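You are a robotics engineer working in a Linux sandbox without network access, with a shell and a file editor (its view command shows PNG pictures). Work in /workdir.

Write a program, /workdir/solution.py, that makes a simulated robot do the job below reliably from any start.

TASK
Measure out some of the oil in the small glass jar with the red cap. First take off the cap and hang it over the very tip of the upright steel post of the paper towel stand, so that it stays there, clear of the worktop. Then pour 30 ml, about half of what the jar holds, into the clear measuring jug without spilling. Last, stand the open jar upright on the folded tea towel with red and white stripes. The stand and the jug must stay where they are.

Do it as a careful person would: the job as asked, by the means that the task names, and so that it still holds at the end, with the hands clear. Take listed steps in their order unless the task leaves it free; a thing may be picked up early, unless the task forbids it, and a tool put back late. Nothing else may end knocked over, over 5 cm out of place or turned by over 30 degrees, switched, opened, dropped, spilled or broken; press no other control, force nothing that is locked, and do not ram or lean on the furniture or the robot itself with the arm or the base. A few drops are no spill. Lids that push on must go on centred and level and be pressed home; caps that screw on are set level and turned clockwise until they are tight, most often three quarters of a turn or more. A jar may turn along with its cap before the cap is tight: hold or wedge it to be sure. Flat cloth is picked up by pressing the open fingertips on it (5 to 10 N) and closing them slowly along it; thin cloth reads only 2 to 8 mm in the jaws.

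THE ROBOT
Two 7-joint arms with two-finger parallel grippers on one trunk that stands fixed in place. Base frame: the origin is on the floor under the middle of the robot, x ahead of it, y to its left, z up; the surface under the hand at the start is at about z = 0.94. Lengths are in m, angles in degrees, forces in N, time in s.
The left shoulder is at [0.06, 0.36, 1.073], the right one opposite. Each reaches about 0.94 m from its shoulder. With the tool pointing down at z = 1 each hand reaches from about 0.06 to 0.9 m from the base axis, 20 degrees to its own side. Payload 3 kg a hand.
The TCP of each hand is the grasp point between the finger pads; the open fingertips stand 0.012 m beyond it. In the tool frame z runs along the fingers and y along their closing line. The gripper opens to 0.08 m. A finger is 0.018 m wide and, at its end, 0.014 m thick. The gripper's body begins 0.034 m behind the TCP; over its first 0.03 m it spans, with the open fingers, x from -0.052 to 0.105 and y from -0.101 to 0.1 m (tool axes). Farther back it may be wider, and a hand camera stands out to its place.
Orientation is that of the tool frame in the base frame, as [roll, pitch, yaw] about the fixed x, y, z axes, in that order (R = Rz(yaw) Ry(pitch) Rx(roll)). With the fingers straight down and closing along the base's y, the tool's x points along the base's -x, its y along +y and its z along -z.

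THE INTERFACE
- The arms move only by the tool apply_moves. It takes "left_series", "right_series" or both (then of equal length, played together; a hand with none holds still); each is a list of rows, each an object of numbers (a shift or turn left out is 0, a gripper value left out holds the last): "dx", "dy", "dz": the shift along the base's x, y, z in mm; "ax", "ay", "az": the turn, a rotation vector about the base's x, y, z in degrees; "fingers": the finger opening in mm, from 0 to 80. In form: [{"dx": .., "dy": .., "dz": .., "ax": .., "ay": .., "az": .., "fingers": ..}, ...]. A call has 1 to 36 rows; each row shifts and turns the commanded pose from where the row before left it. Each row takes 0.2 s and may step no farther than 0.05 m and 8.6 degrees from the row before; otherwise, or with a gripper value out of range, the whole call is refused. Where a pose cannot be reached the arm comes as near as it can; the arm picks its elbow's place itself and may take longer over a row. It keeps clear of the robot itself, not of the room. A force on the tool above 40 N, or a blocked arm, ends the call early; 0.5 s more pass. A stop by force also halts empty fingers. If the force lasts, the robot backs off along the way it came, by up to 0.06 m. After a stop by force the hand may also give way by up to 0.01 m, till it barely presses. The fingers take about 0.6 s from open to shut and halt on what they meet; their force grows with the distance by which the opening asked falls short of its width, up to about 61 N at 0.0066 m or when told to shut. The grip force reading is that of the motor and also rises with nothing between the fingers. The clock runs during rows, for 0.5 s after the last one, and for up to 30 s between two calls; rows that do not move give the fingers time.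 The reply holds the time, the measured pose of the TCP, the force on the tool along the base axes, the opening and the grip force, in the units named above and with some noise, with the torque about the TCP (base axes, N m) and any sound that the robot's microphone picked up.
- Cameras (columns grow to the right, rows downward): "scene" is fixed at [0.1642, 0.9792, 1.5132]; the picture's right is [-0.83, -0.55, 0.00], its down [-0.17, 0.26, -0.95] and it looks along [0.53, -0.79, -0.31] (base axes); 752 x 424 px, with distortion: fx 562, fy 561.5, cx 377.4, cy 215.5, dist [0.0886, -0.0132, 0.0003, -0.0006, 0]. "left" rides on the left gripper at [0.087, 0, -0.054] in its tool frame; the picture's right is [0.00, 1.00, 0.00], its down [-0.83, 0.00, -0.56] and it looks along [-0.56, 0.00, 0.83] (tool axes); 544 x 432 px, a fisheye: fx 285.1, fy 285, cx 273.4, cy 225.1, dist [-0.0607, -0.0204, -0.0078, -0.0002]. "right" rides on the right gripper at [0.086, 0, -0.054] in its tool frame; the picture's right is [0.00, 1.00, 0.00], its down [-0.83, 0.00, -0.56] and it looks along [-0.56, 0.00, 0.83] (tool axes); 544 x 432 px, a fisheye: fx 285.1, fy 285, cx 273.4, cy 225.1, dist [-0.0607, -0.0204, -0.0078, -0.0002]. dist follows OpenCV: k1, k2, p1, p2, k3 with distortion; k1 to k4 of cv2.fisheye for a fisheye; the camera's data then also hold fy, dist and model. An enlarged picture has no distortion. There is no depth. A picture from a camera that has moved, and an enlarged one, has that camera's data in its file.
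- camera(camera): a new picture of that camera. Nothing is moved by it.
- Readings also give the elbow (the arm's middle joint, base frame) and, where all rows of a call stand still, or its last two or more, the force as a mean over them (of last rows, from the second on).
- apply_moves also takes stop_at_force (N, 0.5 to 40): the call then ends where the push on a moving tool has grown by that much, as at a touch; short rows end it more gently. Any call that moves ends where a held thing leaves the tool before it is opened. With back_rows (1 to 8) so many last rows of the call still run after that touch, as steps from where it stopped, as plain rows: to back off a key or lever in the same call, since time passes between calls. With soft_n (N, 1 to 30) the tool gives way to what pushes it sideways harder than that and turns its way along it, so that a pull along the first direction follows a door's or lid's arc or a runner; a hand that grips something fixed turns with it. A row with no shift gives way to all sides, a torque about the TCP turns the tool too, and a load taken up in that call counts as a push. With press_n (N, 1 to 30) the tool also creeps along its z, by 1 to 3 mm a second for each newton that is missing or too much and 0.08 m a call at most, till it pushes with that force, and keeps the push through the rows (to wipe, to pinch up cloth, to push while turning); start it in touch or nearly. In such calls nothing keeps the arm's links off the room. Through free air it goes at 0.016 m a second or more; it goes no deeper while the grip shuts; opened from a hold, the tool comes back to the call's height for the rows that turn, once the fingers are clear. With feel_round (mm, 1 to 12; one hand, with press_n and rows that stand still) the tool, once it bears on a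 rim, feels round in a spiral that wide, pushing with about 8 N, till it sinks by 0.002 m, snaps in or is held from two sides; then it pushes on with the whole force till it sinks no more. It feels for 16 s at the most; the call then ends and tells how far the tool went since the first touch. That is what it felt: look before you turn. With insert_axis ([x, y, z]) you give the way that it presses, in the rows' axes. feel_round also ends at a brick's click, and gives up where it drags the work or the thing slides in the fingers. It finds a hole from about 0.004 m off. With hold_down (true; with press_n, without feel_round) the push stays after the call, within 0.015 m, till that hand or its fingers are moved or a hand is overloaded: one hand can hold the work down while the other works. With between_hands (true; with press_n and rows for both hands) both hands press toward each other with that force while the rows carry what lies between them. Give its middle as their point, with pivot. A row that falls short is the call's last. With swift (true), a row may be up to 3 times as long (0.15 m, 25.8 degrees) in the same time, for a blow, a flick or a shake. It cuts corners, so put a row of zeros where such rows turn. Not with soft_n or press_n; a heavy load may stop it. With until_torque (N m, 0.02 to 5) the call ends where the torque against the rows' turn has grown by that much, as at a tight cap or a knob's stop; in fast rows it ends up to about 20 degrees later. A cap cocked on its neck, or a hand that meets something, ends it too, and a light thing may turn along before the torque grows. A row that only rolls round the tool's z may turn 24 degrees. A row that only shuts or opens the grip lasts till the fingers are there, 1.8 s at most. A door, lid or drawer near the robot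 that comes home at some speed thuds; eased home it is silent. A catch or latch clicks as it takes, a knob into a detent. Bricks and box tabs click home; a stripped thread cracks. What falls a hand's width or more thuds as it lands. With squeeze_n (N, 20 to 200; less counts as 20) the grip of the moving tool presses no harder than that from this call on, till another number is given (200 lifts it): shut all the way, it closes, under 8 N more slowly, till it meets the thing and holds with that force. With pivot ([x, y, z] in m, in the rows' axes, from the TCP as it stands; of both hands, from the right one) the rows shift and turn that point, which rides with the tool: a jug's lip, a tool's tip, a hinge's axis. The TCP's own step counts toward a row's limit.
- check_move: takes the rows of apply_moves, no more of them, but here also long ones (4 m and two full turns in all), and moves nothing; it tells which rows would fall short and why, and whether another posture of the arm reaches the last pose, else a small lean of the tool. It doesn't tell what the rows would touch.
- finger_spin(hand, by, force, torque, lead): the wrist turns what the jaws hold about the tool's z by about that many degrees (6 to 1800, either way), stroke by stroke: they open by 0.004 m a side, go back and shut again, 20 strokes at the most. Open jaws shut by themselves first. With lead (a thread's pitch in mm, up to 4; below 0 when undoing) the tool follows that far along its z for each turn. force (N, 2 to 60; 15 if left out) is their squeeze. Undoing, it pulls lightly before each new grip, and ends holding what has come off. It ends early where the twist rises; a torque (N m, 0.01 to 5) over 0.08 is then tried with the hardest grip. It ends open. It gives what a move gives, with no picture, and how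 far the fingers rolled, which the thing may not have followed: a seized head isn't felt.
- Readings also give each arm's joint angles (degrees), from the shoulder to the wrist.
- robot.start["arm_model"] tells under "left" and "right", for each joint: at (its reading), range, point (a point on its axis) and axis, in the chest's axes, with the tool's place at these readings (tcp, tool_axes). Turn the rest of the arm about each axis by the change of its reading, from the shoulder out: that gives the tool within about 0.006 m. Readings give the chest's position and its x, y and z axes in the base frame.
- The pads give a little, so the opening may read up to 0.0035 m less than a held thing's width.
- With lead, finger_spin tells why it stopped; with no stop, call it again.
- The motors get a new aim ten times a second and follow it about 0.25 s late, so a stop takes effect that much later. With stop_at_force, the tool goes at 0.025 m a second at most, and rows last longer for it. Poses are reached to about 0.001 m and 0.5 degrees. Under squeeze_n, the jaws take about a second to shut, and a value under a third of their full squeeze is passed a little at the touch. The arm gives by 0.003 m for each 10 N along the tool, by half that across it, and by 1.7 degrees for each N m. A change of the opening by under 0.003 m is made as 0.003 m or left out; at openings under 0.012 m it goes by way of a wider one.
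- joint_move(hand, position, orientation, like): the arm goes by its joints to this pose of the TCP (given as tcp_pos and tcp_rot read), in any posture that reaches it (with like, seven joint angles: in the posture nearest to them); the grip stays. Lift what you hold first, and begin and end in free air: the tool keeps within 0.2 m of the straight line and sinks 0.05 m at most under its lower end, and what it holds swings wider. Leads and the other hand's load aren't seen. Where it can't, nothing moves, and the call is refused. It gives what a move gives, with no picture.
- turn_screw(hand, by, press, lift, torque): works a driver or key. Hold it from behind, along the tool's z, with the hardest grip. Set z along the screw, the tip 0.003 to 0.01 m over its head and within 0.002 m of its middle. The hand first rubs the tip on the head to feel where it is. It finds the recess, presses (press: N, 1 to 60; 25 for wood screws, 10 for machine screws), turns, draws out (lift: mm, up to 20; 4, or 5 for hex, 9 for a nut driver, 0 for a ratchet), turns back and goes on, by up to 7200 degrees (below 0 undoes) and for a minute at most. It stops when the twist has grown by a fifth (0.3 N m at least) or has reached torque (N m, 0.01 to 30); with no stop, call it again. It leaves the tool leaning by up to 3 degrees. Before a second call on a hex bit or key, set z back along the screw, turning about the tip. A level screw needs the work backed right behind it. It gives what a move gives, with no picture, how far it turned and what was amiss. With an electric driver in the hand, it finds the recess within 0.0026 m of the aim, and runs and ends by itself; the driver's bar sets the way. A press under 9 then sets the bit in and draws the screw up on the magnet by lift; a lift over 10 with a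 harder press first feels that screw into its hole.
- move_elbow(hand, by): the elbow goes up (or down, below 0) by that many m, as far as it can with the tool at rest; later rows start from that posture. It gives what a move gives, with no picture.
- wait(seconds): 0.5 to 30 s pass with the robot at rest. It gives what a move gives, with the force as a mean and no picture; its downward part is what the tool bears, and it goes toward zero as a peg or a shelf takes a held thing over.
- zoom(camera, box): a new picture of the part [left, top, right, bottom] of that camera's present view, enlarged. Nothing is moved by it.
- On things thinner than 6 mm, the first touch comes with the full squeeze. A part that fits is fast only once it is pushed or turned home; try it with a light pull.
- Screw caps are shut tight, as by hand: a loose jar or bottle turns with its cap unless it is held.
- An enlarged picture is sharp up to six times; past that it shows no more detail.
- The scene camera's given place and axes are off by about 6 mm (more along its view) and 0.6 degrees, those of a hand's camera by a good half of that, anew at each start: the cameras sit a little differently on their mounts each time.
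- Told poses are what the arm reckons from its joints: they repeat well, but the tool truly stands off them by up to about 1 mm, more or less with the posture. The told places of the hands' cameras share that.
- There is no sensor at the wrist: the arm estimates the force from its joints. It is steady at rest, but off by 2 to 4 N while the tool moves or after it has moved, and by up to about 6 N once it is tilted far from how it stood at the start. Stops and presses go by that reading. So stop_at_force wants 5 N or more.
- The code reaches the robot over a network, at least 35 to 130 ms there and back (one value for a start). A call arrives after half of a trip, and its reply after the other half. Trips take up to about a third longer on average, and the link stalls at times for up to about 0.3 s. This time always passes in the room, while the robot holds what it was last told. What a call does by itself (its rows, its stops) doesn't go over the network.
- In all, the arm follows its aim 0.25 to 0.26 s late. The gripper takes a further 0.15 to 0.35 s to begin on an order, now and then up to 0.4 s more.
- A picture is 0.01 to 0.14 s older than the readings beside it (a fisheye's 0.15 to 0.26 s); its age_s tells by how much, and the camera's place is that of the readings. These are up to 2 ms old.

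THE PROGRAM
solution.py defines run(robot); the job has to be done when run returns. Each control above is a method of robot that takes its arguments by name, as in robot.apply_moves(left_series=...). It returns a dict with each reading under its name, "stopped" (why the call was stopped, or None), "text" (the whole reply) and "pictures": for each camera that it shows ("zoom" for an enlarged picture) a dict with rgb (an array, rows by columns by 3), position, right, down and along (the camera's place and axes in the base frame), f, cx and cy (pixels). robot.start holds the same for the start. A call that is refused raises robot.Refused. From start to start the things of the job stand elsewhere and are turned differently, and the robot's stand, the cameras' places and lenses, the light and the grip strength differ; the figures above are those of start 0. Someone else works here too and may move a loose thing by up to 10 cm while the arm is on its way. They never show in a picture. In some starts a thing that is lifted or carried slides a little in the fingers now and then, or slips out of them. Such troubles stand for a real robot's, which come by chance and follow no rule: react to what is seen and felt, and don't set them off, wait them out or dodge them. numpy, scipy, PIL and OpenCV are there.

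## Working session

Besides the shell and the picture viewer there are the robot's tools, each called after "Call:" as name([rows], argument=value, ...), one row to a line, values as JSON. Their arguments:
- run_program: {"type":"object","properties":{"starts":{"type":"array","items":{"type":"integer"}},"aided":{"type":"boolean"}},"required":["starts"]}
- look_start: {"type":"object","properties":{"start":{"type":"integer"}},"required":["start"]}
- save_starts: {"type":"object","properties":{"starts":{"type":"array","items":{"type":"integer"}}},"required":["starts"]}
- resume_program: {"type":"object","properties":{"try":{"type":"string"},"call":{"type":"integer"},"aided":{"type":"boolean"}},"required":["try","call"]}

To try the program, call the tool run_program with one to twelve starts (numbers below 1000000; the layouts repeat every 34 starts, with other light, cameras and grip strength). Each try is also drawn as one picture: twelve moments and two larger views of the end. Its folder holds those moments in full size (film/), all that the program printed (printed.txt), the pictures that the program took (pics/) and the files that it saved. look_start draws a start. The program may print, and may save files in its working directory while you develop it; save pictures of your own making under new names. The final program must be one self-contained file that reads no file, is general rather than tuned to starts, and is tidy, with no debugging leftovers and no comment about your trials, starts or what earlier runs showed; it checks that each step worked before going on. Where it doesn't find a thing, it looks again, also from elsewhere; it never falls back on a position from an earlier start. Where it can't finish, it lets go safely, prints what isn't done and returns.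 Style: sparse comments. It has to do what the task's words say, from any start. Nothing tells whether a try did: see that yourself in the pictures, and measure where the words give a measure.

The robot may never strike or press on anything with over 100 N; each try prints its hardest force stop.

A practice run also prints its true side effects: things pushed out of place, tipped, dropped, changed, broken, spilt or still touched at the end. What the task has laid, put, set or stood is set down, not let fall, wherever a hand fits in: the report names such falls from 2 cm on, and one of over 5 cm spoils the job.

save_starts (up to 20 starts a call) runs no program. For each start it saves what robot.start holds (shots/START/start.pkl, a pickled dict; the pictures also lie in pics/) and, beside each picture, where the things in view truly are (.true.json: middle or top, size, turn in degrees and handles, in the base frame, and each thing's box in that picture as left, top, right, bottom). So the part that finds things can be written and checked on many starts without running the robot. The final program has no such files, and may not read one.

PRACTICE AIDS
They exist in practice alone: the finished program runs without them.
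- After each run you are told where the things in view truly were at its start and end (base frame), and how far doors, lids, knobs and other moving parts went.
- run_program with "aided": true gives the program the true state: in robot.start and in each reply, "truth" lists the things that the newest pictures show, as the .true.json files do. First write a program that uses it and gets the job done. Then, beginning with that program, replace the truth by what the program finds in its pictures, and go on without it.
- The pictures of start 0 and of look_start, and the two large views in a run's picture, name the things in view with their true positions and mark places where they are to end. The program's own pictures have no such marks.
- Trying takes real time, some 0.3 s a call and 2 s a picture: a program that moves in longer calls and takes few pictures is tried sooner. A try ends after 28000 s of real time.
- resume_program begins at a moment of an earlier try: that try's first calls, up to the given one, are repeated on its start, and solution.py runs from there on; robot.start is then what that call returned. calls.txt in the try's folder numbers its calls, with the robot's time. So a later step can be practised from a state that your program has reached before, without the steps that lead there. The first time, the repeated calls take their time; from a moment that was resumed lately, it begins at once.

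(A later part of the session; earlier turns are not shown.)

```bash
cd /workdir; cat src/e_rig.py src/g_eyes.py src/h_hands.py
```

```text
# ---------------------------------------------------------------- driving

ROW_KEYS = ("dx", "dy", "dz", "ax", "ay", "az")


class Rig(Planner):
    """The robot itself, with the poses it was last told."""

    def __init__(self, robot):
        super().__init__(robot.start)
        self.robot, self.reading, self.at_rest = robot, robot.start, True
        self.told = {hand: self.pose(hand) for hand in OTHER}
        self.missed = {}
        self.upright = {hand: None for hand in OTHER}
        self.lens = {hand: robot.start["pictures"][hand] for hand in OTHER}
        self.lens_pose = dict(self.told)
        self.lens_shift = {hand: np.zeros(3) for hand in OTHER}

    def call(self, name, **arguments):
        try:
            reply = getattr(self.robot, name)(**arguments)
        except self.robot.Refused as refusal:
            raise Trouble(f"{name} was refused: {refusal}")
        if "left_tcp_pos" in reply:
            self.reading = reply
            for hand in OTHER:
                self.q[hand] = np.radians(reply[hand + "_joint angles"])
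                self.missed[hand] = gap(self.told[hand], self.pose(hand))
                if self.missed[hand][0] > 0.0014 or self.missed[hand][1] > 1:
                    self.told[hand] = self.pose(hand)
        self.at_rest = name in ("wait", "camera", "zoom")
        return reply

    def pose(self, hand):
        angles = self.reading[hand + "_tcp_rot"]
        return np.array(self.reading[hand + "_tcp_pos"]), Rotation.from_euler("xyz", angles, True).as_matrix()

    def width(self, hand):
        return self.reading[hand + "_grip_width"]

    def play(self, hand, poses, **options):
        """One row to each pose. Tells why the rows were stopped, if they were."""
        for first in range(0, len(poses), 36):
            rows = []
            for pose in poses[first:first + 36]:
                last, self.told[hand] = self.told[hand], pose
                twist = Rotation.from_matrix(pose[1] @ last[1].T).as_rotvec()
                rows.append(dict(zip(ROW_KEYS, map(float, np.r_[1000 * (pose[0] - last[0]), np.degrees(twist)]))))
            stopped = self.call("apply_moves", **{hand + "_series": rows}, **options)["stopped"]
            if stopped or self.missed[hand][0] > 0.008 or self.missed[hand][1] > 5:
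                self.told[hand] = self.pose(hand)
                return stopped or "the pose was not reached"
        return None

    def slide(self, hand, pose, step=0.02, swing=6, **options):
        """An eased straight move that must get through."""
        distance, angle = gap(self.told[hand], pose)
        ticks = np.linspace(0, 1, int(1.5 * max(distance / step, angle / swing)) + 2)[1:]
        stopped = self.play(hand, [between(self.told[hand], pose, t * t * (3 - 2 * t)) for t in ticks], **options)
        if stopped:
            raise Trouble(f"the {hand} hand was stopped: {stopped}")

    def feel(self, hand, shift, force, step=0.002):
        """A slow straight move. Tells whether it met that force."""
        place, axes = self.told[hand]
        ticks = np.linspace(0, 1, int(np.linalg.norm(shift) / step) + 2)[1:]
        return self.play(hand, [(place + t * shift, axes) for t in ticks], stop_at_force=force) is not None

    def grip(self, hand, millimetres, squeeze=200):
        self.call("apply_moves", **{hand + "_series": [{"fingers": millimetres}, {}, {}, {}]}, squeeze_n=squeeze)
        return self.width(hand)

    def travel(self, hand, goal):
        """Go to a posture by short moves of the joints. False if the arm took another on the way."""
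        if np.abs(goal - self.q[hand]).max() < 0.03:
            return True
        route = self.route(hand, goal, self.upright[hand])
        if route is None:
            raise Trouble(f"no free way for the {hand} arm")
        for last, via in zip([self.q[hand]] + route, route):
            for q in np.linspace(last, via, int(np.abs(via - last).max() / 0.9) + 2)[1:]:
                place, axes = self.told[hand] = tuple(x[0] for x in self.arms[hand].pose(q))
                with warnings.catch_warnings():
                    warnings.simplefilter("ignore")
                    angles = Rotation.from_matrix(axes).as_euler("xyz", degrees=True)
                stopped = self.call("joint_move", hand=hand, position=place.tolist(), orientation=angles.tolist(),
                                    like=np.degrees(q).tolist())["stopped"]
                if stopped:
                    raise Trouble(f"the {hand} arm was stopped: {stopped}")
                if np.abs(self.q[hand] - q).max() > 0.2:
                    return False
        return True

    def reach(self, hand, options, meeting=()):
        """Go to the first pose of the best (penalty, poses) option and return its poses."""
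        for _ in range(4):
            best = self.choose(hand, options, meeting) or self.choose(hand, options, meeting, seeds=90)
            if best is None:
                break
            if self.travel(hand, best[2]):
                poses = options[best[1]][1]
                if np.any(np.array(gap(self.told[hand], poses[0])) > (0.001, 0.5)):
                    self.slide(hand, poses[0])
                return poses
        raise Trouble(f"the {hand} hand cannot reach its work")

    def view(self, hand):
        """The hand camera as it stands now, with the pixels of its first picture."""
        (place, axes), (first_place, first_axes) = self.pose(hand), self.lens_pose[hand]
        view = dict(self.lens[hand])
        for key in ("right", "down", "along"):
            view[key] = axes @ first_axes.T @ view[key]
        view["position"] = place + axes @ first_axes.T @ (view["position"] - first_place)
        return view

    def look(self, hand, at=None, size=0.0):
        """A picture from a hand, enlarged to show a ball of that size if one is given."""
        if not self.at_rest:
            self.call("wait", seconds=0.5)
        if at is None:
            picture = self.call("camera", camera=hand)["pictures"][hand]
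        else:
            view = self.view(hand)
            height, width = view["rgb"].shape[:2]
            half = np.clip(view["f"] * size / 2 / np.linalg.norm(at - view["position"]), 45, height / 2 - 1)
            u, v = np.clip(project(view, at), half, [width - half, height - half])
            box = [int(u - half), int(v - half), int(u + half), int(v + half)]
            picture = self.call("zoom", camera=hand, box=box)["pictures"]["zoom"]
        return self.framed(hand, picture)

    def framed(self, hand, picture):
        """The picture with its camera's true place, and the balls of the robot that may hide things in it."""
        balls = [self.balls(side, self.q[side]) for side in OTHER]
        return dict(picture, position=picture["position"] + self.pose(hand)[1] @ self.lens_shift[hand],
                    balls=(np.vstack([at[0] for at, _ in balls]), np.hstack([radii for _, radii in balls])))
# ---------------------------------------------------------------- looking

LENS = np.array([0.087, 0, -0.054])
LOOKOUT_HEIGHT = 1.38
INWARD = {"left": -90, "right": 90}
MOVED = 0.02


class Eyes(Rig):
    """Knows where the things stand, and looks at them again before they are used."""

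    def facing(self, hand, place):
        return azimuth_of(place - self.arms[hand].shoulder)

    def upright_turns(self, hand, axis):
        """(penalty, axes) for the turns of the hand that have this tool direction upright."""
        axes = righting(self.told[hand][1] @ axis) @ self.told[hand][1]
        return [(abs(swing) / 200, turn(UP, swing) @ axes) for swing in range(-180, 180, 30)]

    def park(self, hand):
        """Draw a hand back to its own side."""
        place = self.arms[hand].shoulder + [0.36, 0, 0.3] - 0.03 * heading(INWARD[hand])
        turns = [(abs(swing) / 60, tool_axes(INWARD[hand] / 3 + swing, 60)) for swing in (0, -30, 30)]
        if self.upright[hand] is not None:
            turns = self.upright_turns(hand, self.upright[hand])
        self.reach(hand, [(penalty, [(place, axes)]) for penalty, axes in turns])

    def look_over(self, hand, target, swing=0):
        """A wide picture of the target from high above the things. The jar is never tipped for it."""
        if self.upright[hand] is not None:
            self.park(hand)
            picture = self.look_over(OTHER[hand], target, swing)
            self.park(OTHER[hand])
            return picture
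        options = []
        for elevation, aside in itertools.product((65, 50, 80, 38), (0, -20, 20, -45, 45)):
            azimuth = self.facing(hand, target) + swing + aside
            sight, axes = tool_axes(azimuth, elevation)[:, 2], tool_axes(azimuth, min(90, elevation + 25))
            eye = target + sight * (LOOKOUT_HEIGHT - target[2]) / sight[2]
            options.append((abs(elevation - 65) / 20 + abs(aside) / 30, [(eye - axes @ LENS, axes)]))
        self.reach(hand, options)
        return self.look(hand)

    def search(self, name, finder, least, pictures, hand, near):
        """What the finder makes of the pictures; more are taken from other places until it is sure."""
        for aside, swing in ((0, 0), (0, 40), (0, -40), (0.25, 0), (-0.25, 0), (None, None)):
            for shown in (pictures, pictures[-1:])[:len(pictures)]:
                found, fit = finder(shown)
                if fit >= least:
                    return found
            if aside is not None:
                pictures.append(self.look_over(hand, np.array([near[0], near[1] + aside, WORKTOP + 0.06]), swing))
        raise Missing(f"the {name} was not found")

    def floor(self, places, margin=0.0):
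        """The height of the worktop, or of the stand's disc, under the places."""
        return WORKTOP + DISC_HEIGHT * (np.linalg.norm((places - self.tip)[:, :2], axis=1) < DISC[0] + margin)

    def free_places(self):
        """Where the jar or its cap may be: not at the towel, whose stripes are as red as the cap."""
        places = worktop_places(self.island, 0, 0.004)
        places[:, 2] = self.floor(places)
        return places[(np.abs((places - self.towel) @ self.towel_axes)[:, :2] > TOWEL_HALF + 0.035).any(1)]

    def find_jar(self, pictures, hand, near):
        middle, axis = self.search("jar", lambda p: find_cap(p, self.free_places(), "jar"), 0.55,
                                   pictures, hand, near)
        self.jar_axis = axis if axis[2] > 0.5 else find_lie(pictures[-1], middle, axis)
        self.cap = middle + SHUT_CAP[2] / 2 * self.jar_axis
        self.columns["jar"] = [(*(self.cap - depth * self.jar_axis)[:2], 0.025, middle[2] + 0.012)
                               for depth in (0.03, 0.055, 0.085)]

    def find_post(self, pictures, hand, near):
        self.tip = self.search("stand", lambda p: find_stand(p, self.island), 0.6, pictures, hand, near)
        self.columns["post"] = [(*self.tip[:2], 0.016, self.tip[2])]
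        self.loop = None

    def jug_places(self):
        places = worktop_places(self.island, JUG_HEIGHT, 0.004)
        return places[np.linalg.norm((places - self.tip)[:, :2], axis=1) > 0.11]

    def find_jug(self, pictures, hand, near):
        self.jug = self.search("jug", lambda p: find_jug(p, self.jug_places()), 0.1, pictures, hand, near)
        self.columns["jug"] = [(*self.jug[:2], 0.066, self.jug[2])] + [
            (*(self.jug + 0.082 * way)[:2], 0.022, self.jug[2] - 0.01) for way in find_handle(pictures[-1], self.jug)]

    def find_towel(self, pictures, hand, near):
        self.towel, self.towel_axes = self.search("towel", lambda p: find_towel(p, self.island), 0.55,
                                                  pictures, hand, near)

    def survey(self):
        pictures = [self.framed(hand, self.robot.start["pictures"][hand]) for hand in OTHER]
        self.island = self.search("worktop", find_island, 0.45, pictures, "left", [0.55, 0.15])
        middle = self.island[0] + self.island[1] @ [0.3, 0, 0]
        self.find_post(pictures, "left", middle)
        jug, _ = find_jug(pictures, self.jug_places())
        pictures.append(self.look_over("left", jug - 0.07 * UP))
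        self.find_jug(pictures, "left", middle)
        self.find_towel(pictures, "left", middle)
        self.find_jar(pictures, "right", middle)

    def see_cap(self, hand, guess, shape, spans, least=0.55):
        """The cap's top, from a close view."""
        top, fit = fit_cap(self.look(hand, guess - 0.01 * UP, 0.1), guess, shape, np.array(spans))
        return top if fit >= least else None

    def centre_cap(self, hand, second):
        """Two views, a quarter turn apart, give both the cap's place and the camera's place on the hand."""
        first, tops = self.told[hand], []
        for pose in (first, second):
            if pose is second:
                self.slide(hand, pose)
            tops.append(self.see_cap(hand, self.cap, SHUT_CAP, 0.024 * np.eye(3), 0.7))
            if tops[-1] is None:
                return False
        terms = np.vstack([np.c_[axes, -LEVEL.T] for _, axes in (first, second)])
        found = np.linalg.lstsq(terms, np.ravel(self.cap[2] * UP - np.array(tops)), rcond=None)[0]
        if np.linalg.norm(self.lens_shift[hand] + found[:3]) > 0.028:
            return False
        self.lens_shift[hand] += found[:3]
        self.cap = np.r_[found[3:], self.cap[2]]
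        return True

    def see_post(self, hand, poses):
        """Close views of the tip from these poses. False if it is not where it was."""
        pictures = []
        for pose in poses:
            self.slide(hand, pose)
            pictures.append(self.look(hand, self.tip - 0.025 * UP, 0.1))
        tip, loop, fit = fit_post(pictures, self.tip)
        if fit > 0.6:
            self.tip, self.loop = tip, loop
        return fit > 0.6

    def see_legs(self, hand):
        tip, fit = fit_legs(self.look(hand, self.tip, 0.1), self.tip, self.loop)
        if fit > 0.4:
            self.tip = tip
        return fit > 0.4

    def cap_hangs(self, hand):
        picture = self.look(hand, self.tip - 0.01 * UP, 0.1)
        patch = spread(self.tip - 0.008 * UP, np.array([0.012 * sideways(picture, self.tip), 0.008 * UP]), 0.001)
        return np.nan_to_num(sample(picture, patch[None], redness(picture))).mean() > 0.5

    def jug_stayed(self, hand):
        jug, margin = find_jug([self.look(hand)], spread(self.jug, 0.13 * LEVEL, 0.003))
        return margin > 0.1 and np.linalg.norm(jug - self.jug) < MOVED

    def towel_stayed(self, hand):
        (middle, _), fit = find_towel([self.look(hand)], self.island)
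        return fit > 0.25 and np.linalg.norm(middle - self.towel) < 1.5 * MOVED
# ---------------------------------------------------------------- holding

Load = collections.namedtuple("Load", "name base axis")     # the middle of its underside, in the tool frame
SIZES = {"jar": (CAP_TOP, JAR_RADIUS), "cap": (CAP_HEIGHT, CAP_RADIUS)}
EMPTY = 0.025       # jaws narrower than this hold nothing
GENTLE = 30


class Hands(Eyes):
    """Knows what each hand holds."""

    def __init__(self, robot):
        super().__init__(robot)
        self.held = {}
        self.last_seen = None

    def call(self, name, **arguments):
        """Every call also checks that the loads are still there."""
        reply = super().call(name, **arguments)
        if "left the tool" in (reply.get("stopped") or ""):
            super().call("wait", seconds=2)
        lost = {hand: load.name for hand, load in self.held.items() if self.width(hand) < EMPTY}
        for hand in lost:
            self.forget(hand)
            self.last_seen = self.pose(hand)[0]
        if lost:
            raise Trouble(f"the {min(lost.values())} slipped out of the fingers")
        return reply

    def hold(self, hand, name, base, axis=UP):
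        (place, axes), (length, radius) = self.pose(hand), SIZES[name]
        centred = [1, 0, 1] if name == "cap" else 1
        load = self.held[hand] = Load(name, (base - place) @ axes * centred, axis @ axes)
        self.load[hand] = np.array([[*(load.base + share * length * load.axis), radius + 0.003]
                                    for share in (0.2, 0.5, 0.8)])
        self.upright[hand] = load.axis if name == "jar" and axis[2] > 0.5 else None

    def forget(self, hand):
        self.held.pop(hand, None)
        self.load[hand], self.upright[hand] = np.zeros((0, 4)), None

    def see_held_cap(self, hand):
        """The jaws keep the cap in their middle, so that it also shows how far aside the camera sits."""
        place, axes = self.pose(hand)
        axis = axes @ self.held[hand].axis
        middle = self.base(hand) + CAP_HEIGHT / 2 * axis
        top, fit = fit_held_cap(self.look(hand, middle, 0.07), middle + CAP_HEIGHT / 2 * UP)
        if fit > 0.35:
            self.lens_shift[hand][1] -= (top - place) @ axes[:, 1]
            self.hold(hand, "cap", top - CAP_HEIGHT / 2 * (UP + axis), axis)

    def base(self, hand):
        place, axes = self.pose(hand)
        return place + axes @ self.held[hand].base

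    def grip_height(self, hand):
        return -self.held[hand].base @ self.held[hand].axis

    def holds(self, hand, radius):
        return abs(self.width(hand) + 0.001 - 2 * radius) < 0.004

    def shut_on(self, hand, radius, squeeze=200):
        self.grip(hand, 0, squeeze)
        return self.holds(hand, radius)

    def shift(self, hand, by, **options):
        place, axes = self.told[hand]
        self.slide(hand, (place + by, axes), **options)

    def back_off(self, hand, length=0.09):
        self.shift(hand, -length * self.told[hand][1][:, 2])

    def let_go(self, hand, retreat=0.06, play=16):
        """The jaws open wide only once they are clear of everything."""
        self.forget(hand)
        self.grip(hand, min(80, 1000 * self.width(hand) + play))
        self.back_off(hand, retreat)
        self.grip(hand, 80)

    def approach(self, hand, place):
        """Come to a place along the fingers, watching for anything in the way."""
        axes = self.told[hand][1]
        self.slide(hand, (place - 0.04 * axes[:, 2], axes))
        if self.feel(hand, 0.04 * axes[:, 2], 10, step=0.004):
            self.back_off(hand, 0.04)
            return False
        return True

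    def touch_down(self, hand, pose):
        """Lower the load until it is borne, which is expected at this pose."""
        place, axes = pose
        self.slide(hand, (place + 0.03 * UP, axes))
        for force in (6, 9):
            if not self.feel(hand, (place[2] - 0.016 - self.told[hand][0][2]) * UP, force):
                self.slide(hand, (place + 0.03 * UP, axes))
                raise Trouble(f"the {self.held[hand].name} did not come to rest")
            if self.told[hand][0][2] < place[2] + 0.006:
                return

    def carry_over(self, hand, spot, turns, meeting):
        """Bring the load over a spot, in the best of the (penalty, axes) turns. Gives the pose that sets it down."""
        load, options = self.held[hand], []
        length, radius = SIZES[load.name]
        for penalty, axes in turns:
            x, y, z = axes @ load.axis
            middle = spot + (length / 2 * abs(z) + radius * np.hypot(x, y)) * UP
            place = middle - axes @ (load.base + length / 2 * load.axis)
            options.append((penalty, [(place + 0.05 * UP, axes), (place, axes), (place - 0.05 * axes[:, 2], axes)]))
        return self.reach(hand, options, meeting)[1]

    def set_down(self, hand, spot, turns):
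        name = self.held[hand].name
        self.touch_down(hand, self.carry_over(hand, spot, turns, ("worktop",)))
        self.columns[name] = [(*spot[:2], 0.025, spot[2] + SIZES[name][0])]
        self.let_go(hand, 0.05)

    def take_fallen(self, hand, name, base, axis, grips):
        """Lift a fallen thing by the best (penalty, place, axes) grip."""
        options = []
        for penalty, place, axes in grips:
            tips = place + 0.012 * axes[:, 2] + np.outer(np.linspace(-0.054, 0.054, 13), axes[:, 1])
            lowest = tips[0, 2] - 0.009 * abs(axes[2, 0])
            rise = max(0, self.floor(tips, 0.015).max() + 0.004 - lowest)
            place = place + rise * UP
            options.append((penalty + 150 * rise,
                            [(place - 0.08 * axes[:, 2], axes), (place, axes), (place + 0.08 * UP, axes)]))
        place, _ = self.reach(hand, options, ("jar", "worktop"))[1]
        if not self.approach(hand, place) or self.grip(hand, 0, GENTLE if name == "cap" else 200) < EMPTY:
            raise Trouble(f"the fallen {name} could not be gripped")
        self.hold(hand, name, base, axis)
        self.columns.pop(name, None)
        self.shift(hand, 0.08 * UP, step=0.01)

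    def draw_back(self):
        """Open the hands that hold nothing and take them out of the way."""
        for hand in [hand for hand in OTHER if hand not in self.held]:
            with contextlib.suppress(Trouble):
                self.grip(hand, 80)
                self.back_off(hand, 0.05)
            with contextlib.suppress(Trouble):
                self.park(hand)
```

```bash
cd /workdir; cat src/f_find.py; cat lg.py ut.py ff.sh
```

```text
# ---------------------------------------------------------------- finding things

JAR_RADIUS, JAR_HEIGHT, NECK_RADIUS, OIL_RADIUS = 0.023, 0.103, 0.0163, 0.0207
RING_RADIUS, RING_HEIGHT, BAND_HEIGHT, LABEL_HALF = 0.018, 0.0855, 0.0605, 70
CAP_RADIUS, CAP_HEIGHT, CAP_TOP, LOOSE_CAP_TOP = 0.0195, 0.018, 0.106, 0.110
POST_HEIGHT, LOOP_RADIUS, WIRE_RADIUS, DISC_HEIGHT = 0.314, 0.012, 0.003, 0.008
JUG_HEIGHT, TOWEL_HEIGHT, TOWEL_HALF = 0.145, 0.014, np.array([0.083, 0.108])
# Upright shapes, placed by the middle of their top: top radius, bottom radius, height.
LOOSE_CAP = (CAP_RADIUS, CAP_RADIUS, CAP_HEIGHT)
SHUT_CAP = (CAP_RADIUS, CAP_RADIUS, 0.022)        # these two include the red ring under the neck
RESTING_CAP = (CAP_RADIUS, CAP_RADIUS, 0.026)
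RIBBED_CAP = (0.0197, 0.0197, CAP_HEIGHT)
DISC = (0.075, 0.075, 0.004)
JUG = (0.059, 0.044, JUG_HEIGHT)
JUG_FLOOR = (0.042, 0.042, 0.002)
OIL = (OIL_RADIUS, OIL_RADIUS, 0.064)
# The cap on the jar and by itself: its shape, and the height of its middle when standing and when lying.
CAP_ON = {"jar": (SHUT_CAP, CAP_TOP - 0.011, JAR_RADIUS), "cap": (LOOSE_CAP, CAP_HEIGHT / 2, CAP_RADIUS)}
# The edge of the dark worktop, from its front corner.
WORKTOP_EDGE = np.array([[0, -0.6], [0, 0], [0.235, 0.35], [0.745, 0.35], [0.93, 0.13]])
LEVEL = np.eye(3)[:2]


def channels(picture):
    return np.moveaxis(cv2.GaussianBlur(picture["rgb"].astype(np.float32), (0, 0), 0.7), -1, 0)


def redness(picture):
    r, g, b = channels(picture)
    return np.clip(((r - g - 1.5 * np.maximum(g - b, 0)) / (r + g + 15) - 0.05) / 0.3, 0, 1)


def warmth(picture):
    r, _, b = channels(picture)
    return np.clip(((r - b) / (r + b + 20) - 0.15) / 0.2, 0, 1)


def yellowness(picture):
    _, g, b = channels(picture)
    return np.clip((g - b) / (g + b + 10), 0, 0.45)


def brightness(picture):
    return np.log(channels(picture).mean(0) + 8)


def sideways(picture, place):
    return unit(np.cross(UP, picture["position"] - place))


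def spread(centre, spans, step):
    """A grid of places that reaches from the centre as far as each span, either way."""
    ticks = [np.linspace(-1, 1, 2 * round(np.linalg.norm(span) / step) + 1) for span in spans]
    return centre + np.stack(np.meshgrid(*ticks), -1).reshape(-1, len(spans)) @ spans


def scores_of(score, places):
    return np.concatenate([score(part) for part in np.array_split(places, len(places) // 2000 + 1)])


def best_of(score, places):
    scores = scores_of(score, places)
    return places[scores.argmax()], scores.max()


def polish(score, start, moves):
    """The values near the start that score best, among those that the moves lead to."""
    simplex = np.vstack([np.zeros(len(moves)), np.eye(len(moves))])
    found = optimize.minimize(lambda v: -score((start + v @ moves)[None])[0], simplex[0], method="Nelder-Mead",
                              options={"initial_simplex": simplex, "xatol": 0.02, "fatol": 1e-3})
    return start + found.x @ moves, -found.fun


def locate(score, guess, spans, step):
    return polish(score, best_of(score, spread(guess, spans, step))[0], step * unit(spans))


def outline(eye, tops, shape, count=40):
    """Points on the outline of a shape seen from the eye, their outward directions and their weights."""
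    top_radius, low_radius, height = shape
    sight = eye - tops[:, None]
    spokes = heading(np.arange(count) * 360 / count)
    slope = (top_radius - low_radius) / height
    front = (sight * spokes).sum(-1) - top_radius > slope * sight[..., 2]
    along = np.cross(UP, spokes) * 2 * np.pi / count
    level = np.hypot(sight[..., 0], sight[..., 1])
    grazing = np.arccos(np.clip((top_radius + slope * sight[..., 2]) / (level + 1e-9), -1, 1))
    angles = np.arctan2(sight[..., 1], sight[..., 0]) + grazing * np.repeat([-1, 1], 8)
    sides = heading(np.degrees(angles))
    depth = np.tile(np.arange(0.5, 8), 2)[:, None] * height / 8
    parts = [(top_radius * spokes, top_radius * along, spokes + UP, front != (sight[..., 2] > 0)),
             (low_radius * spokes - height * UP, low_radius * along, spokes - UP, front != (sight[..., 2] < -height)),
             ((top_radius - slope * depth) * sides - depth * UP, UP * height / 8, sides, grazing > 0 * angles)]
    points, runs, outward = (np.hstack([np.broadcast_to(part[i], part[3].shape + (3,)) for part in parts])
                             for i in range(3))
    across = np.cross(runs, unit(sight - points))
    length = np.linalg.norm(across, axis=-1) + 1e-12
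    across *= (np.sign((across * outward).sum(-1)) / length)[..., None]
    return tops[:, None] + points, across, length * np.hstack([part[3] for part in parts])


def contrast(views, tops, shape, reach, limit=1.0, axis=UP):
    """How much more the images hold inside the shape's outline than outside it, for each top."""
    total, weights, upright = 0, 0, righting(axis)
    for picture, image in views:
        points, across, weight = outline(upright @ picture["position"], tops @ upright.T, shape)
        points, across = points @ upright, across @ upright
        step = sample(picture, points - reach * across, image) - sample(picture, points + reach * across, image)
        weight = weight / weight.sum(1, keepdims=True)
        total = total + (weight * np.nan_to_num(np.clip(step / limit, -1, 1))).sum(1)
        weights = weights + (weight * np.where(np.isnan(step), 0.4, 1)).sum(1)
    return total / weights


def find_island(pictures):
    """The worktop's front corner and axes, from its warm wooden edge."""
    points, normals = [], []
    for a, b in zip(WORKTOP_EDGE, WORKTOP_EDGE[1:]):
        for share in np.arange(0.01, np.linalg.norm(b - a), 0.02):
            points.append([*(a + share * unit(b - a)), 0])
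            normals.append(np.cross(UP, [*unit(b - a), 0]))
    views = [(picture, warmth(picture)) for picture in pictures]

    def score(places, yaw, reach):
        total = 0
        for (picture, image), side in itertools.product(views, (1, -1)):
            edge = places[:, None] + (points + side * reach * np.array(normals)) @ turn(UP, yaw).T
            total = total + side * np.nan_to_num(sample(picture, edge, image), nan=0.5).mean(1)
        return total / len(views)

    places = spread([0.3, 0, WORKTOP], [[0.4], [0.6]] * LEVEL, 0.02)
    (corner, _), yaw = max(((best_of(lambda p: score(p, yaw, 0.018), places), yaw) for yaw in range(-60, 61, 3)),
                           key=lambda found: found[0][1])
    found, fit = polish(lambda v: score(v[:, :3], v[0, 3], 0.008), np.r_[corner, yaw],
                        np.diag([0.01, 0.01, 0, 1])[[0, 1, 3]])
    return (found[:3] * [1, 1, 0], turn(UP, found[3])), fit


def on_worktop(island, places):
    x, y = np.moveaxis((places - island[0]) @ island[1], -1, 0)[:2]
    return (x > -0.02) & (x < 0.85) & (y > -0.47) & (y < 0.37) & (y < 1.49 * x + 0.03) & ((x < 0.51) | (y > 0.09))


def worktop_places(island, height, step):
    places = spread(island[0] + island[1] @ [0.4, 0, WORKTOP + height], 0.6 * LEVEL, step)
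    return places[on_worktop(island, places)]


def find_cap(pictures, places, name):
    """The middle and axis of the cap, on the jar or by itself, standing or lying at one of the places."""
    shape, *heights = CAP_ON[name]
    views = [(picture, unhidden(picture, redness(picture))) for picture in pictures]

    def score(middles, axis, reach):
        return contrast(views, middles + axis * shape[2] / 2, shape, reach, axis=axis)

    found = []
    for axis in [UP, *heading(np.arange(0, 180, 30))]:
        middles = places + heights[axis is not UP] * UP
        red = sum(np.nan_to_num(sample(picture, middles[:, None], image)[:, 0]) for picture, image in views)
        middle, _ = best_of(lambda p: score(p, axis, 0.009), middles[np.argsort(-red)[:1500]])
        pose, fit = polish(lambda v: score(v[:, :3], turn(UP, v[0, 3]) @ axis, 0.005), np.r_[middle, 0],
                           np.diag([0.003, 0.003, 0, 8])[[0, 1, 3]])
        strayed = np.linalg.norm(pose[:3] - middle) > 0.012
        found.append(((pose[:3], turn(UP, pose[3]) @ axis), 0 if strayed else fit))
    return max(found, key=lambda item: item[1])


def find_lie(picture, middle, axis):
    """The direction from the foot of the lying jar to its cap, from the edges of the oil."""
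    views = [(picture, unhidden(picture, yellowness(picture)))]
    ways = heading(azimuth_of(axis) + np.ravel(np.arange(-24, 25, 2) + [[0], [180]]))
    return max(ways, key=lambda way: contrast(views, middle[None] - 0.025 * way, OIL, 0.003, 0.15, way)[0])


def find_stand(pictures, island):
    """The tip of the post, from the bright disc that it stands on."""
    views = [(picture, unhidden(picture, brightness(picture))) for picture in pictures]
    top, _ = best_of(lambda p: contrast(views, p, DISC, 0.007, 0.3), worktop_places(island, DISC_HEIGHT, 0.006))
    top, fit = polish(lambda p: contrast(views, p, DISC, 0.004, 0.5), top, 0.003 * LEVEL)
    return top + (POST_HEIGHT - DISC_HEIGHT) * UP, fit


def find_jug(pictures, places):
    """The middle of the clear jug's rim, and by how much that place beats all others."""
    views = [(picture, unhidden(picture, brightness(picture))) for picture in pictures]
    spokes = heading(np.arange(0, 360, 10))

    def score(tops):
        total = contrast(views, tops, JUG, 0.004, 0.12) + contrast(views, tops - 0.14 * UP, JUG_FLOOR, 0.004, 0.12)
        for picture, image in views:
            inside, rim, outside = (sample(picture, tops[:, None] + r * spokes, image) for r in (0.053, 0.058, 0.063))
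            line = np.clip([rim - (inside + outside) / 2, rim - np.maximum(outside, inside - 0.1)], -0.13, 0.13)
            total += np.nan_to_num(line).sum(0).mean(1) / 0.13 / len(views)
        return total / 4

    scores = scores_of(score, places)
    top, fit = polish(score, places[scores.argmax()], 0.002 * LEVEL)
    return top, fit - scores[np.linalg.norm(places - top, axis=1) > 0.04].max()


def find_handle(picture, jug):
    """The directions in which the handle may stand out from the jug: one if it shows clearly."""
    ways = heading(np.arange(0, 360, 4))[:, None]
    bar = jug - 0.018 * UP + np.linspace(0.068, 0.09, 8)[:, None] * ways
    image = unhidden(picture, brightness(picture))
    lanes = [sample(picture, bar + r * np.cross(UP, ways), image) for r in (-0.005, 0, 0.005, -0.017, 0.017)]
    ridge = np.nan_to_num(np.clip((np.min(lanes[:3], 0) - np.max(lanes[3:], 0)) / 0.25, -1, 1), nan=0.5).mean(1)
    return ways[ridge > 0.7 * ridge.max(), 0] if ridge.max() > 0.5 else ways[::6, 0]


def find_towel(pictures, island):
    """The middle of the striped towel's top and its axes, and the share of it that shows."""
    step = 0.004
    grid = level_grid(island[0] + island[1] @ [0.4, 0, 0], 0.56, step, WORKTOP + 0.003)
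    red = np.ma.masked_invalid([sample(p, grid, unhidden(p, redness(p))) for p in pictures]).max(0)
    cloth = cv2.morphologyEx(red.filled(0) * on_worktop(island, grid), cv2.MORPH_CLOSE, np.ones((9, 9)))
    votes = np.where(red.mask, 0, 2 * np.minimum(1.5 * cloth, 1) - 1)
    found = []
    for yaw in range(0, 180, 4):
        inside = (np.abs(level_grid([0, 0], 0.14, step, 0) @ turn(UP, yaw))[..., :2] < TOWEL_HALF).all(-1)
        fit = cv2.GaussianBlur(cv2.filter2D(votes, -1, inside / inside.sum()), (0, 0), 2)
        found.append((fit.max(), yaw, grid.reshape(-1, 3)[fit.argmax()]))
    fit, yaw, middle = max(found, key=lambda item: item[0])
    return (np.r_[middle[:2], WORKTOP + TOWEL_HEIGHT], turn(UP, yaw)), fit


def fit_cap(picture, guess, shape, spans):
    """The cap's top within the spans about the guess, and how well it shows."""
    views = [(picture, cv2.morphologyEx(redness(picture), cv2.MORPH_CLOSE, np.ones((5, 11))))]
    return locate(lambda p: (contrast(views, p, shape, 0.0008) + contrast(views, p, shape, 0.0025)) / 2,
                  guess, spans, 0.0015)


def fit_held_cap(picture, guess):
    """The top of the cap in the fingers, whose width against the dark pads tells its distance."""
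    side, sight = sideways(picture, guess), unit(guess - picture["position"])
    top, fit = fit_cap(picture, guess, LOOSE_CAP, np.array([0.005 * side, 0.009 * np.cross(side, sight)]))
    r, g, _ = np.sqrt(channels(picture))

    def score(tops):
        points, across, _ = (part[:, -16:] for part in outline(picture["position"], tops, RIBBED_CAP))
        inside, outside = (sample(picture, points + reach * across, r - g / 2) for reach in (-0.0003, 0.0003))
        return np.nan_to_num(inside - outside).mean(1)

    return locate(score, top, np.array([0.002 * side, 0.007 * sight]), 0.0003)[0], fit


def fit_ring(picture, foot):
    """Where the red ring under the neck puts the open jar's foot, and how well it shows."""
    red = cv2.GaussianBlur(redness(picture), (0, 0), 1)
    spokes, side = heading(np.arange(0, 360, 10)), sideways(picture, foot)
    across = unit(np.cross(np.cross(UP, spokes), picture["position"] - foot - RING_HEIGHT * UP))
    weight = 1.5 + spokes @ np.cross(side, UP)

    def score(feet):
        ring = feet[:, None] + RING_HEIGHT * UP + RING_RADIUS * spokes
        on, inside, outside = (np.nan_to_num(sample(picture, ring + r * across, red)) for r in (0, -0.0026, 0.0026))
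        return (on - (inside + outside) / 2 - np.minimum(inside, outside) / 2) @ weight / weight.sum()

    return locate(score, foot, np.array([0.012 * side, 0.03 * UP]), 0.0005)


def fit_label(picture, foot):
    """Which way the label faces, where the red band along its top puts the jar's foot, and how much of it shows."""
    angles, facing = np.arange(-60, 61, 5), azimuth_of(picture["position"] - foot)
    feet = spread(foot, np.array([0.008 * sideways(picture, foot), 0.014 * UP]), 0.0005)
    red = redness(picture)
    white = np.clip(channels(picture).min(0) / np.quantile(picture["rgb"], 0.6), 0, 1)

    def along(image, height):
        points = feet[:, None] + (BAND_HEIGHT + height) * UP + JAR_RADIUS * heading(facing + angles)
        return np.nan_to_num(sample(picture, points, image))

    band = ((along(red, -0.0015) + along(red, 0.0015)) / 2 * (1 - along(red, 0.0038) / 2)
            * along(white, -0.0038) * (1 - along(red, -0.0038)))
    turns = np.arange(-180, 180, 5)
    covered = np.abs((angles - turns[:, None] + 180) % 360 - 180) < LABEL_HALF
    scores = (band - 0.35) * np.cos(np.radians(angles)) @ covered.T
    best = scores.max(1).argmax()
    if scores.max() < 0.7:
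        return facing + 180, foot, 0.0
    likely = turns[scores[best] > scores.max() - 1e-6]
    return facing + azimuth_of(heading(likely).sum(0)), feet[best], band[best].mean()


def fit_level(picture, foot, low, high):
    """The height of the oil above the jar's foot, seen from a little below, and how well it shows."""
    heights = np.arange(low - 0.004, high + 0.004, 0.0001)
    spokes = heading(azimuth_of(picture["position"] - foot) + np.arange(-45, 46, 2))
    points = foot + heights[:, None, None] * UP + OIL_RADIUS * spokes
    yellow = np.nan_to_num(sample(picture, points, yellowness(picture)))
    below, above = (ndimage.uniform_filter1d(yellow, 21, 0, origin=origin) for origin in (10, -10))
    step = np.quantile(below - above, 0.6, axis=1)[40:-40]
    return heights[40 + step.argmax()], step.max()


def loop_score(pictures, guess):
    """A measure of how well the edges of the post, a loop of six-sided wire, show for tips and an azimuth."""
    bend = np.radians(np.r_[np.zeros(7), np.arange(15, 180, 25), np.full(7, 180)])[:, None, None]
    drop = np.r_[np.arange(7), np.zeros(7), np.arange(7)[::-1]][:, None, None] * 0.007 + LOOP_RADIUS + WIRE_RADIUS
    round_wire = np.radians(np.arange(0, 360, 30))[:, None]
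    ridge = np.arange(12) % 2 == 0
    images = [np.log(np.dstack(channels(picture)) + 12) for picture in pictures]

    def score(tips, yaw):
        radial, normal = np.cos(bend) * heading(yaw) + np.sin(bend) * UP, heading(yaw + 90)
        outward, run = np.cos(round_wire) * radial + np.sin(round_wire) * normal, np.cross(normal, radial)
        middle = LOOP_RADIUS * radial - drop * UP
        points = middle + WIRE_RADIUS * outward * np.where(ridge, 1, 0.87)[:, None]
        behind, total = points - middle[::-1], 0
        for picture, image in zip(pictures, images):
            sight = unit(picture["position"] - guess)
            across = np.broadcast_to(unit(np.cross(run, sight)), points.shape)
            facing = (outward * np.cross(across, run)).sum(-1)
            shown = (behind @ sight > -2 * WIRE_RADIUS) | (np.abs(behind @ np.cross(UP, sight)) > 0.8 * WIRE_RADIUS)
            for used, weight in ((shown & ridge & (facing > -0.5), 1), (shown & ~ridge & (facing > 0.5), -0.5)):
                one, two = (sample(picture, tips[:, None] + points[used] + r * across[used], image)
                            for r in (-0.0004, 0.0004))
                total = total + weight * np.tanh(np.nan_to_num(np.abs(one - two).mean(-1)) / 0.25).mean(1)
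        return total / len(pictures)

    return score


def fit_post(pictures, guess):
    """The tip of the post, the azimuth of its loop's plane, and how well it shows."""
    score, tips = loop_score(pictures, guess), spread(guess, 0.015 * LEVEL, 0.0007)
    (tip, _), yaw = max(((best_of(lambda p: score(p, yaw), tips), yaw) for yaw in range(0, 180, 4)),
                        key=lambda found: found[0][1])
    found, fit = polish(lambda v: score(v[:, :3], v[0, 3]), np.r_[tip, yaw], np.diag([0.0005] * 3 + [2]))
    return found[:3], found[3], fit


def fit_legs(picture, tip, loop):
    """The tip of the post, moved aside to where one close picture has it, and how well it shows."""
    score = loop_score([picture], tip)
    return locate(lambda p: score(p, loop), tip, np.array([0.005 * sideways(picture, tip)]), 0.0003)
exec(open('ut.py').read())
def logs(pat):
    for f in sorted(glob.glob(f'runs/{pat}/log.pkl')):
        with open(f,'rb') as fh:
            while True:
                try: es=pickle.load(fh)
                except EOFError: break
                for e in (es if isinstance(es,list) else [es]):
                    e['run']=f.split('/')[1]; yield e
def sheet(es,cols=5,scale=.7,out='v/a.jpg',draw=None):
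    ims=[]
    for e in es:
        im=np.ascontiguousarray((e['im'] if 'im' in e else e['pic']['rgb'])[::-1,::-1,::-1]); 
        cv2.putText(im,'%s %s %s %s'%(e['run'].replace('start',''),e['n'],e['tag'].split('/')[-1],e.get('note','')),(3,20),0,.7,(0,255,255),2); ims.append(im)
    cv2.imwrite(out,mont(ims,cols,scale),[1,90])
if __name__=='__main__':
    tags=sys.argv[2].split(',') if sys.argv[2:] and sys.argv[2]!='all' else None
    sheet([e for e in logs(sys.argv[1]) if not tags or any(t==str(e['n']) if t.isdigit() else t in e['tag'] for t in tags)],int(sys.argv[3]) if sys.argv[3:] else 5,float(sys.argv[4]) if sys.argv[4:] else .7)
import json,pickle,glob,time,sys
for _f in sorted(glob.glob('src/*.py')): exec(compile(open(_f).read(),_f,'exec'))
from mont import mont
np.set_printoptions(precision=4,suppress=True,linewidth=170)
def load(f):
    j=json.load(open(f[:-4]+'.json')); p={k:(np.array(v) if isinstance(v,list) else v) for k,v in j.items()}
    p['rgb']=cv2.imread(f)[:,:,::-1].copy(); return p
def shot(s): return pickle.load(open(f'shots/{s}/start.pkl','rb'))
def truth(s):
    T={}
    for c in ['scene','left','right']:
        for t in json.load(open(f'shots/{s}/pics/000_{c}.true.json'))['things']: T.setdefault(t['name'],t)
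    return T
def u8(im,g=1): return (255*(np.clip(np.nan_to_num(im),0,255)/255.)**g).astype(np.uint8)
def save(f,im): cv2.imwrite(f,im[:,:,::-1] if im.ndim==3 else im,[1,92])
export OMP_NUM_THREADS=1
timeout 550 python3 fake.py $(seq 0 16) > /tmp/f1.txt 2>&1 &
timeout 550 python3 fake.py $(seq 17 33) > /tmp/f2.txt 2>&1; wait
cat /tmp/f1.txt /tmp/f2.txt > /tmp/f.txt
```

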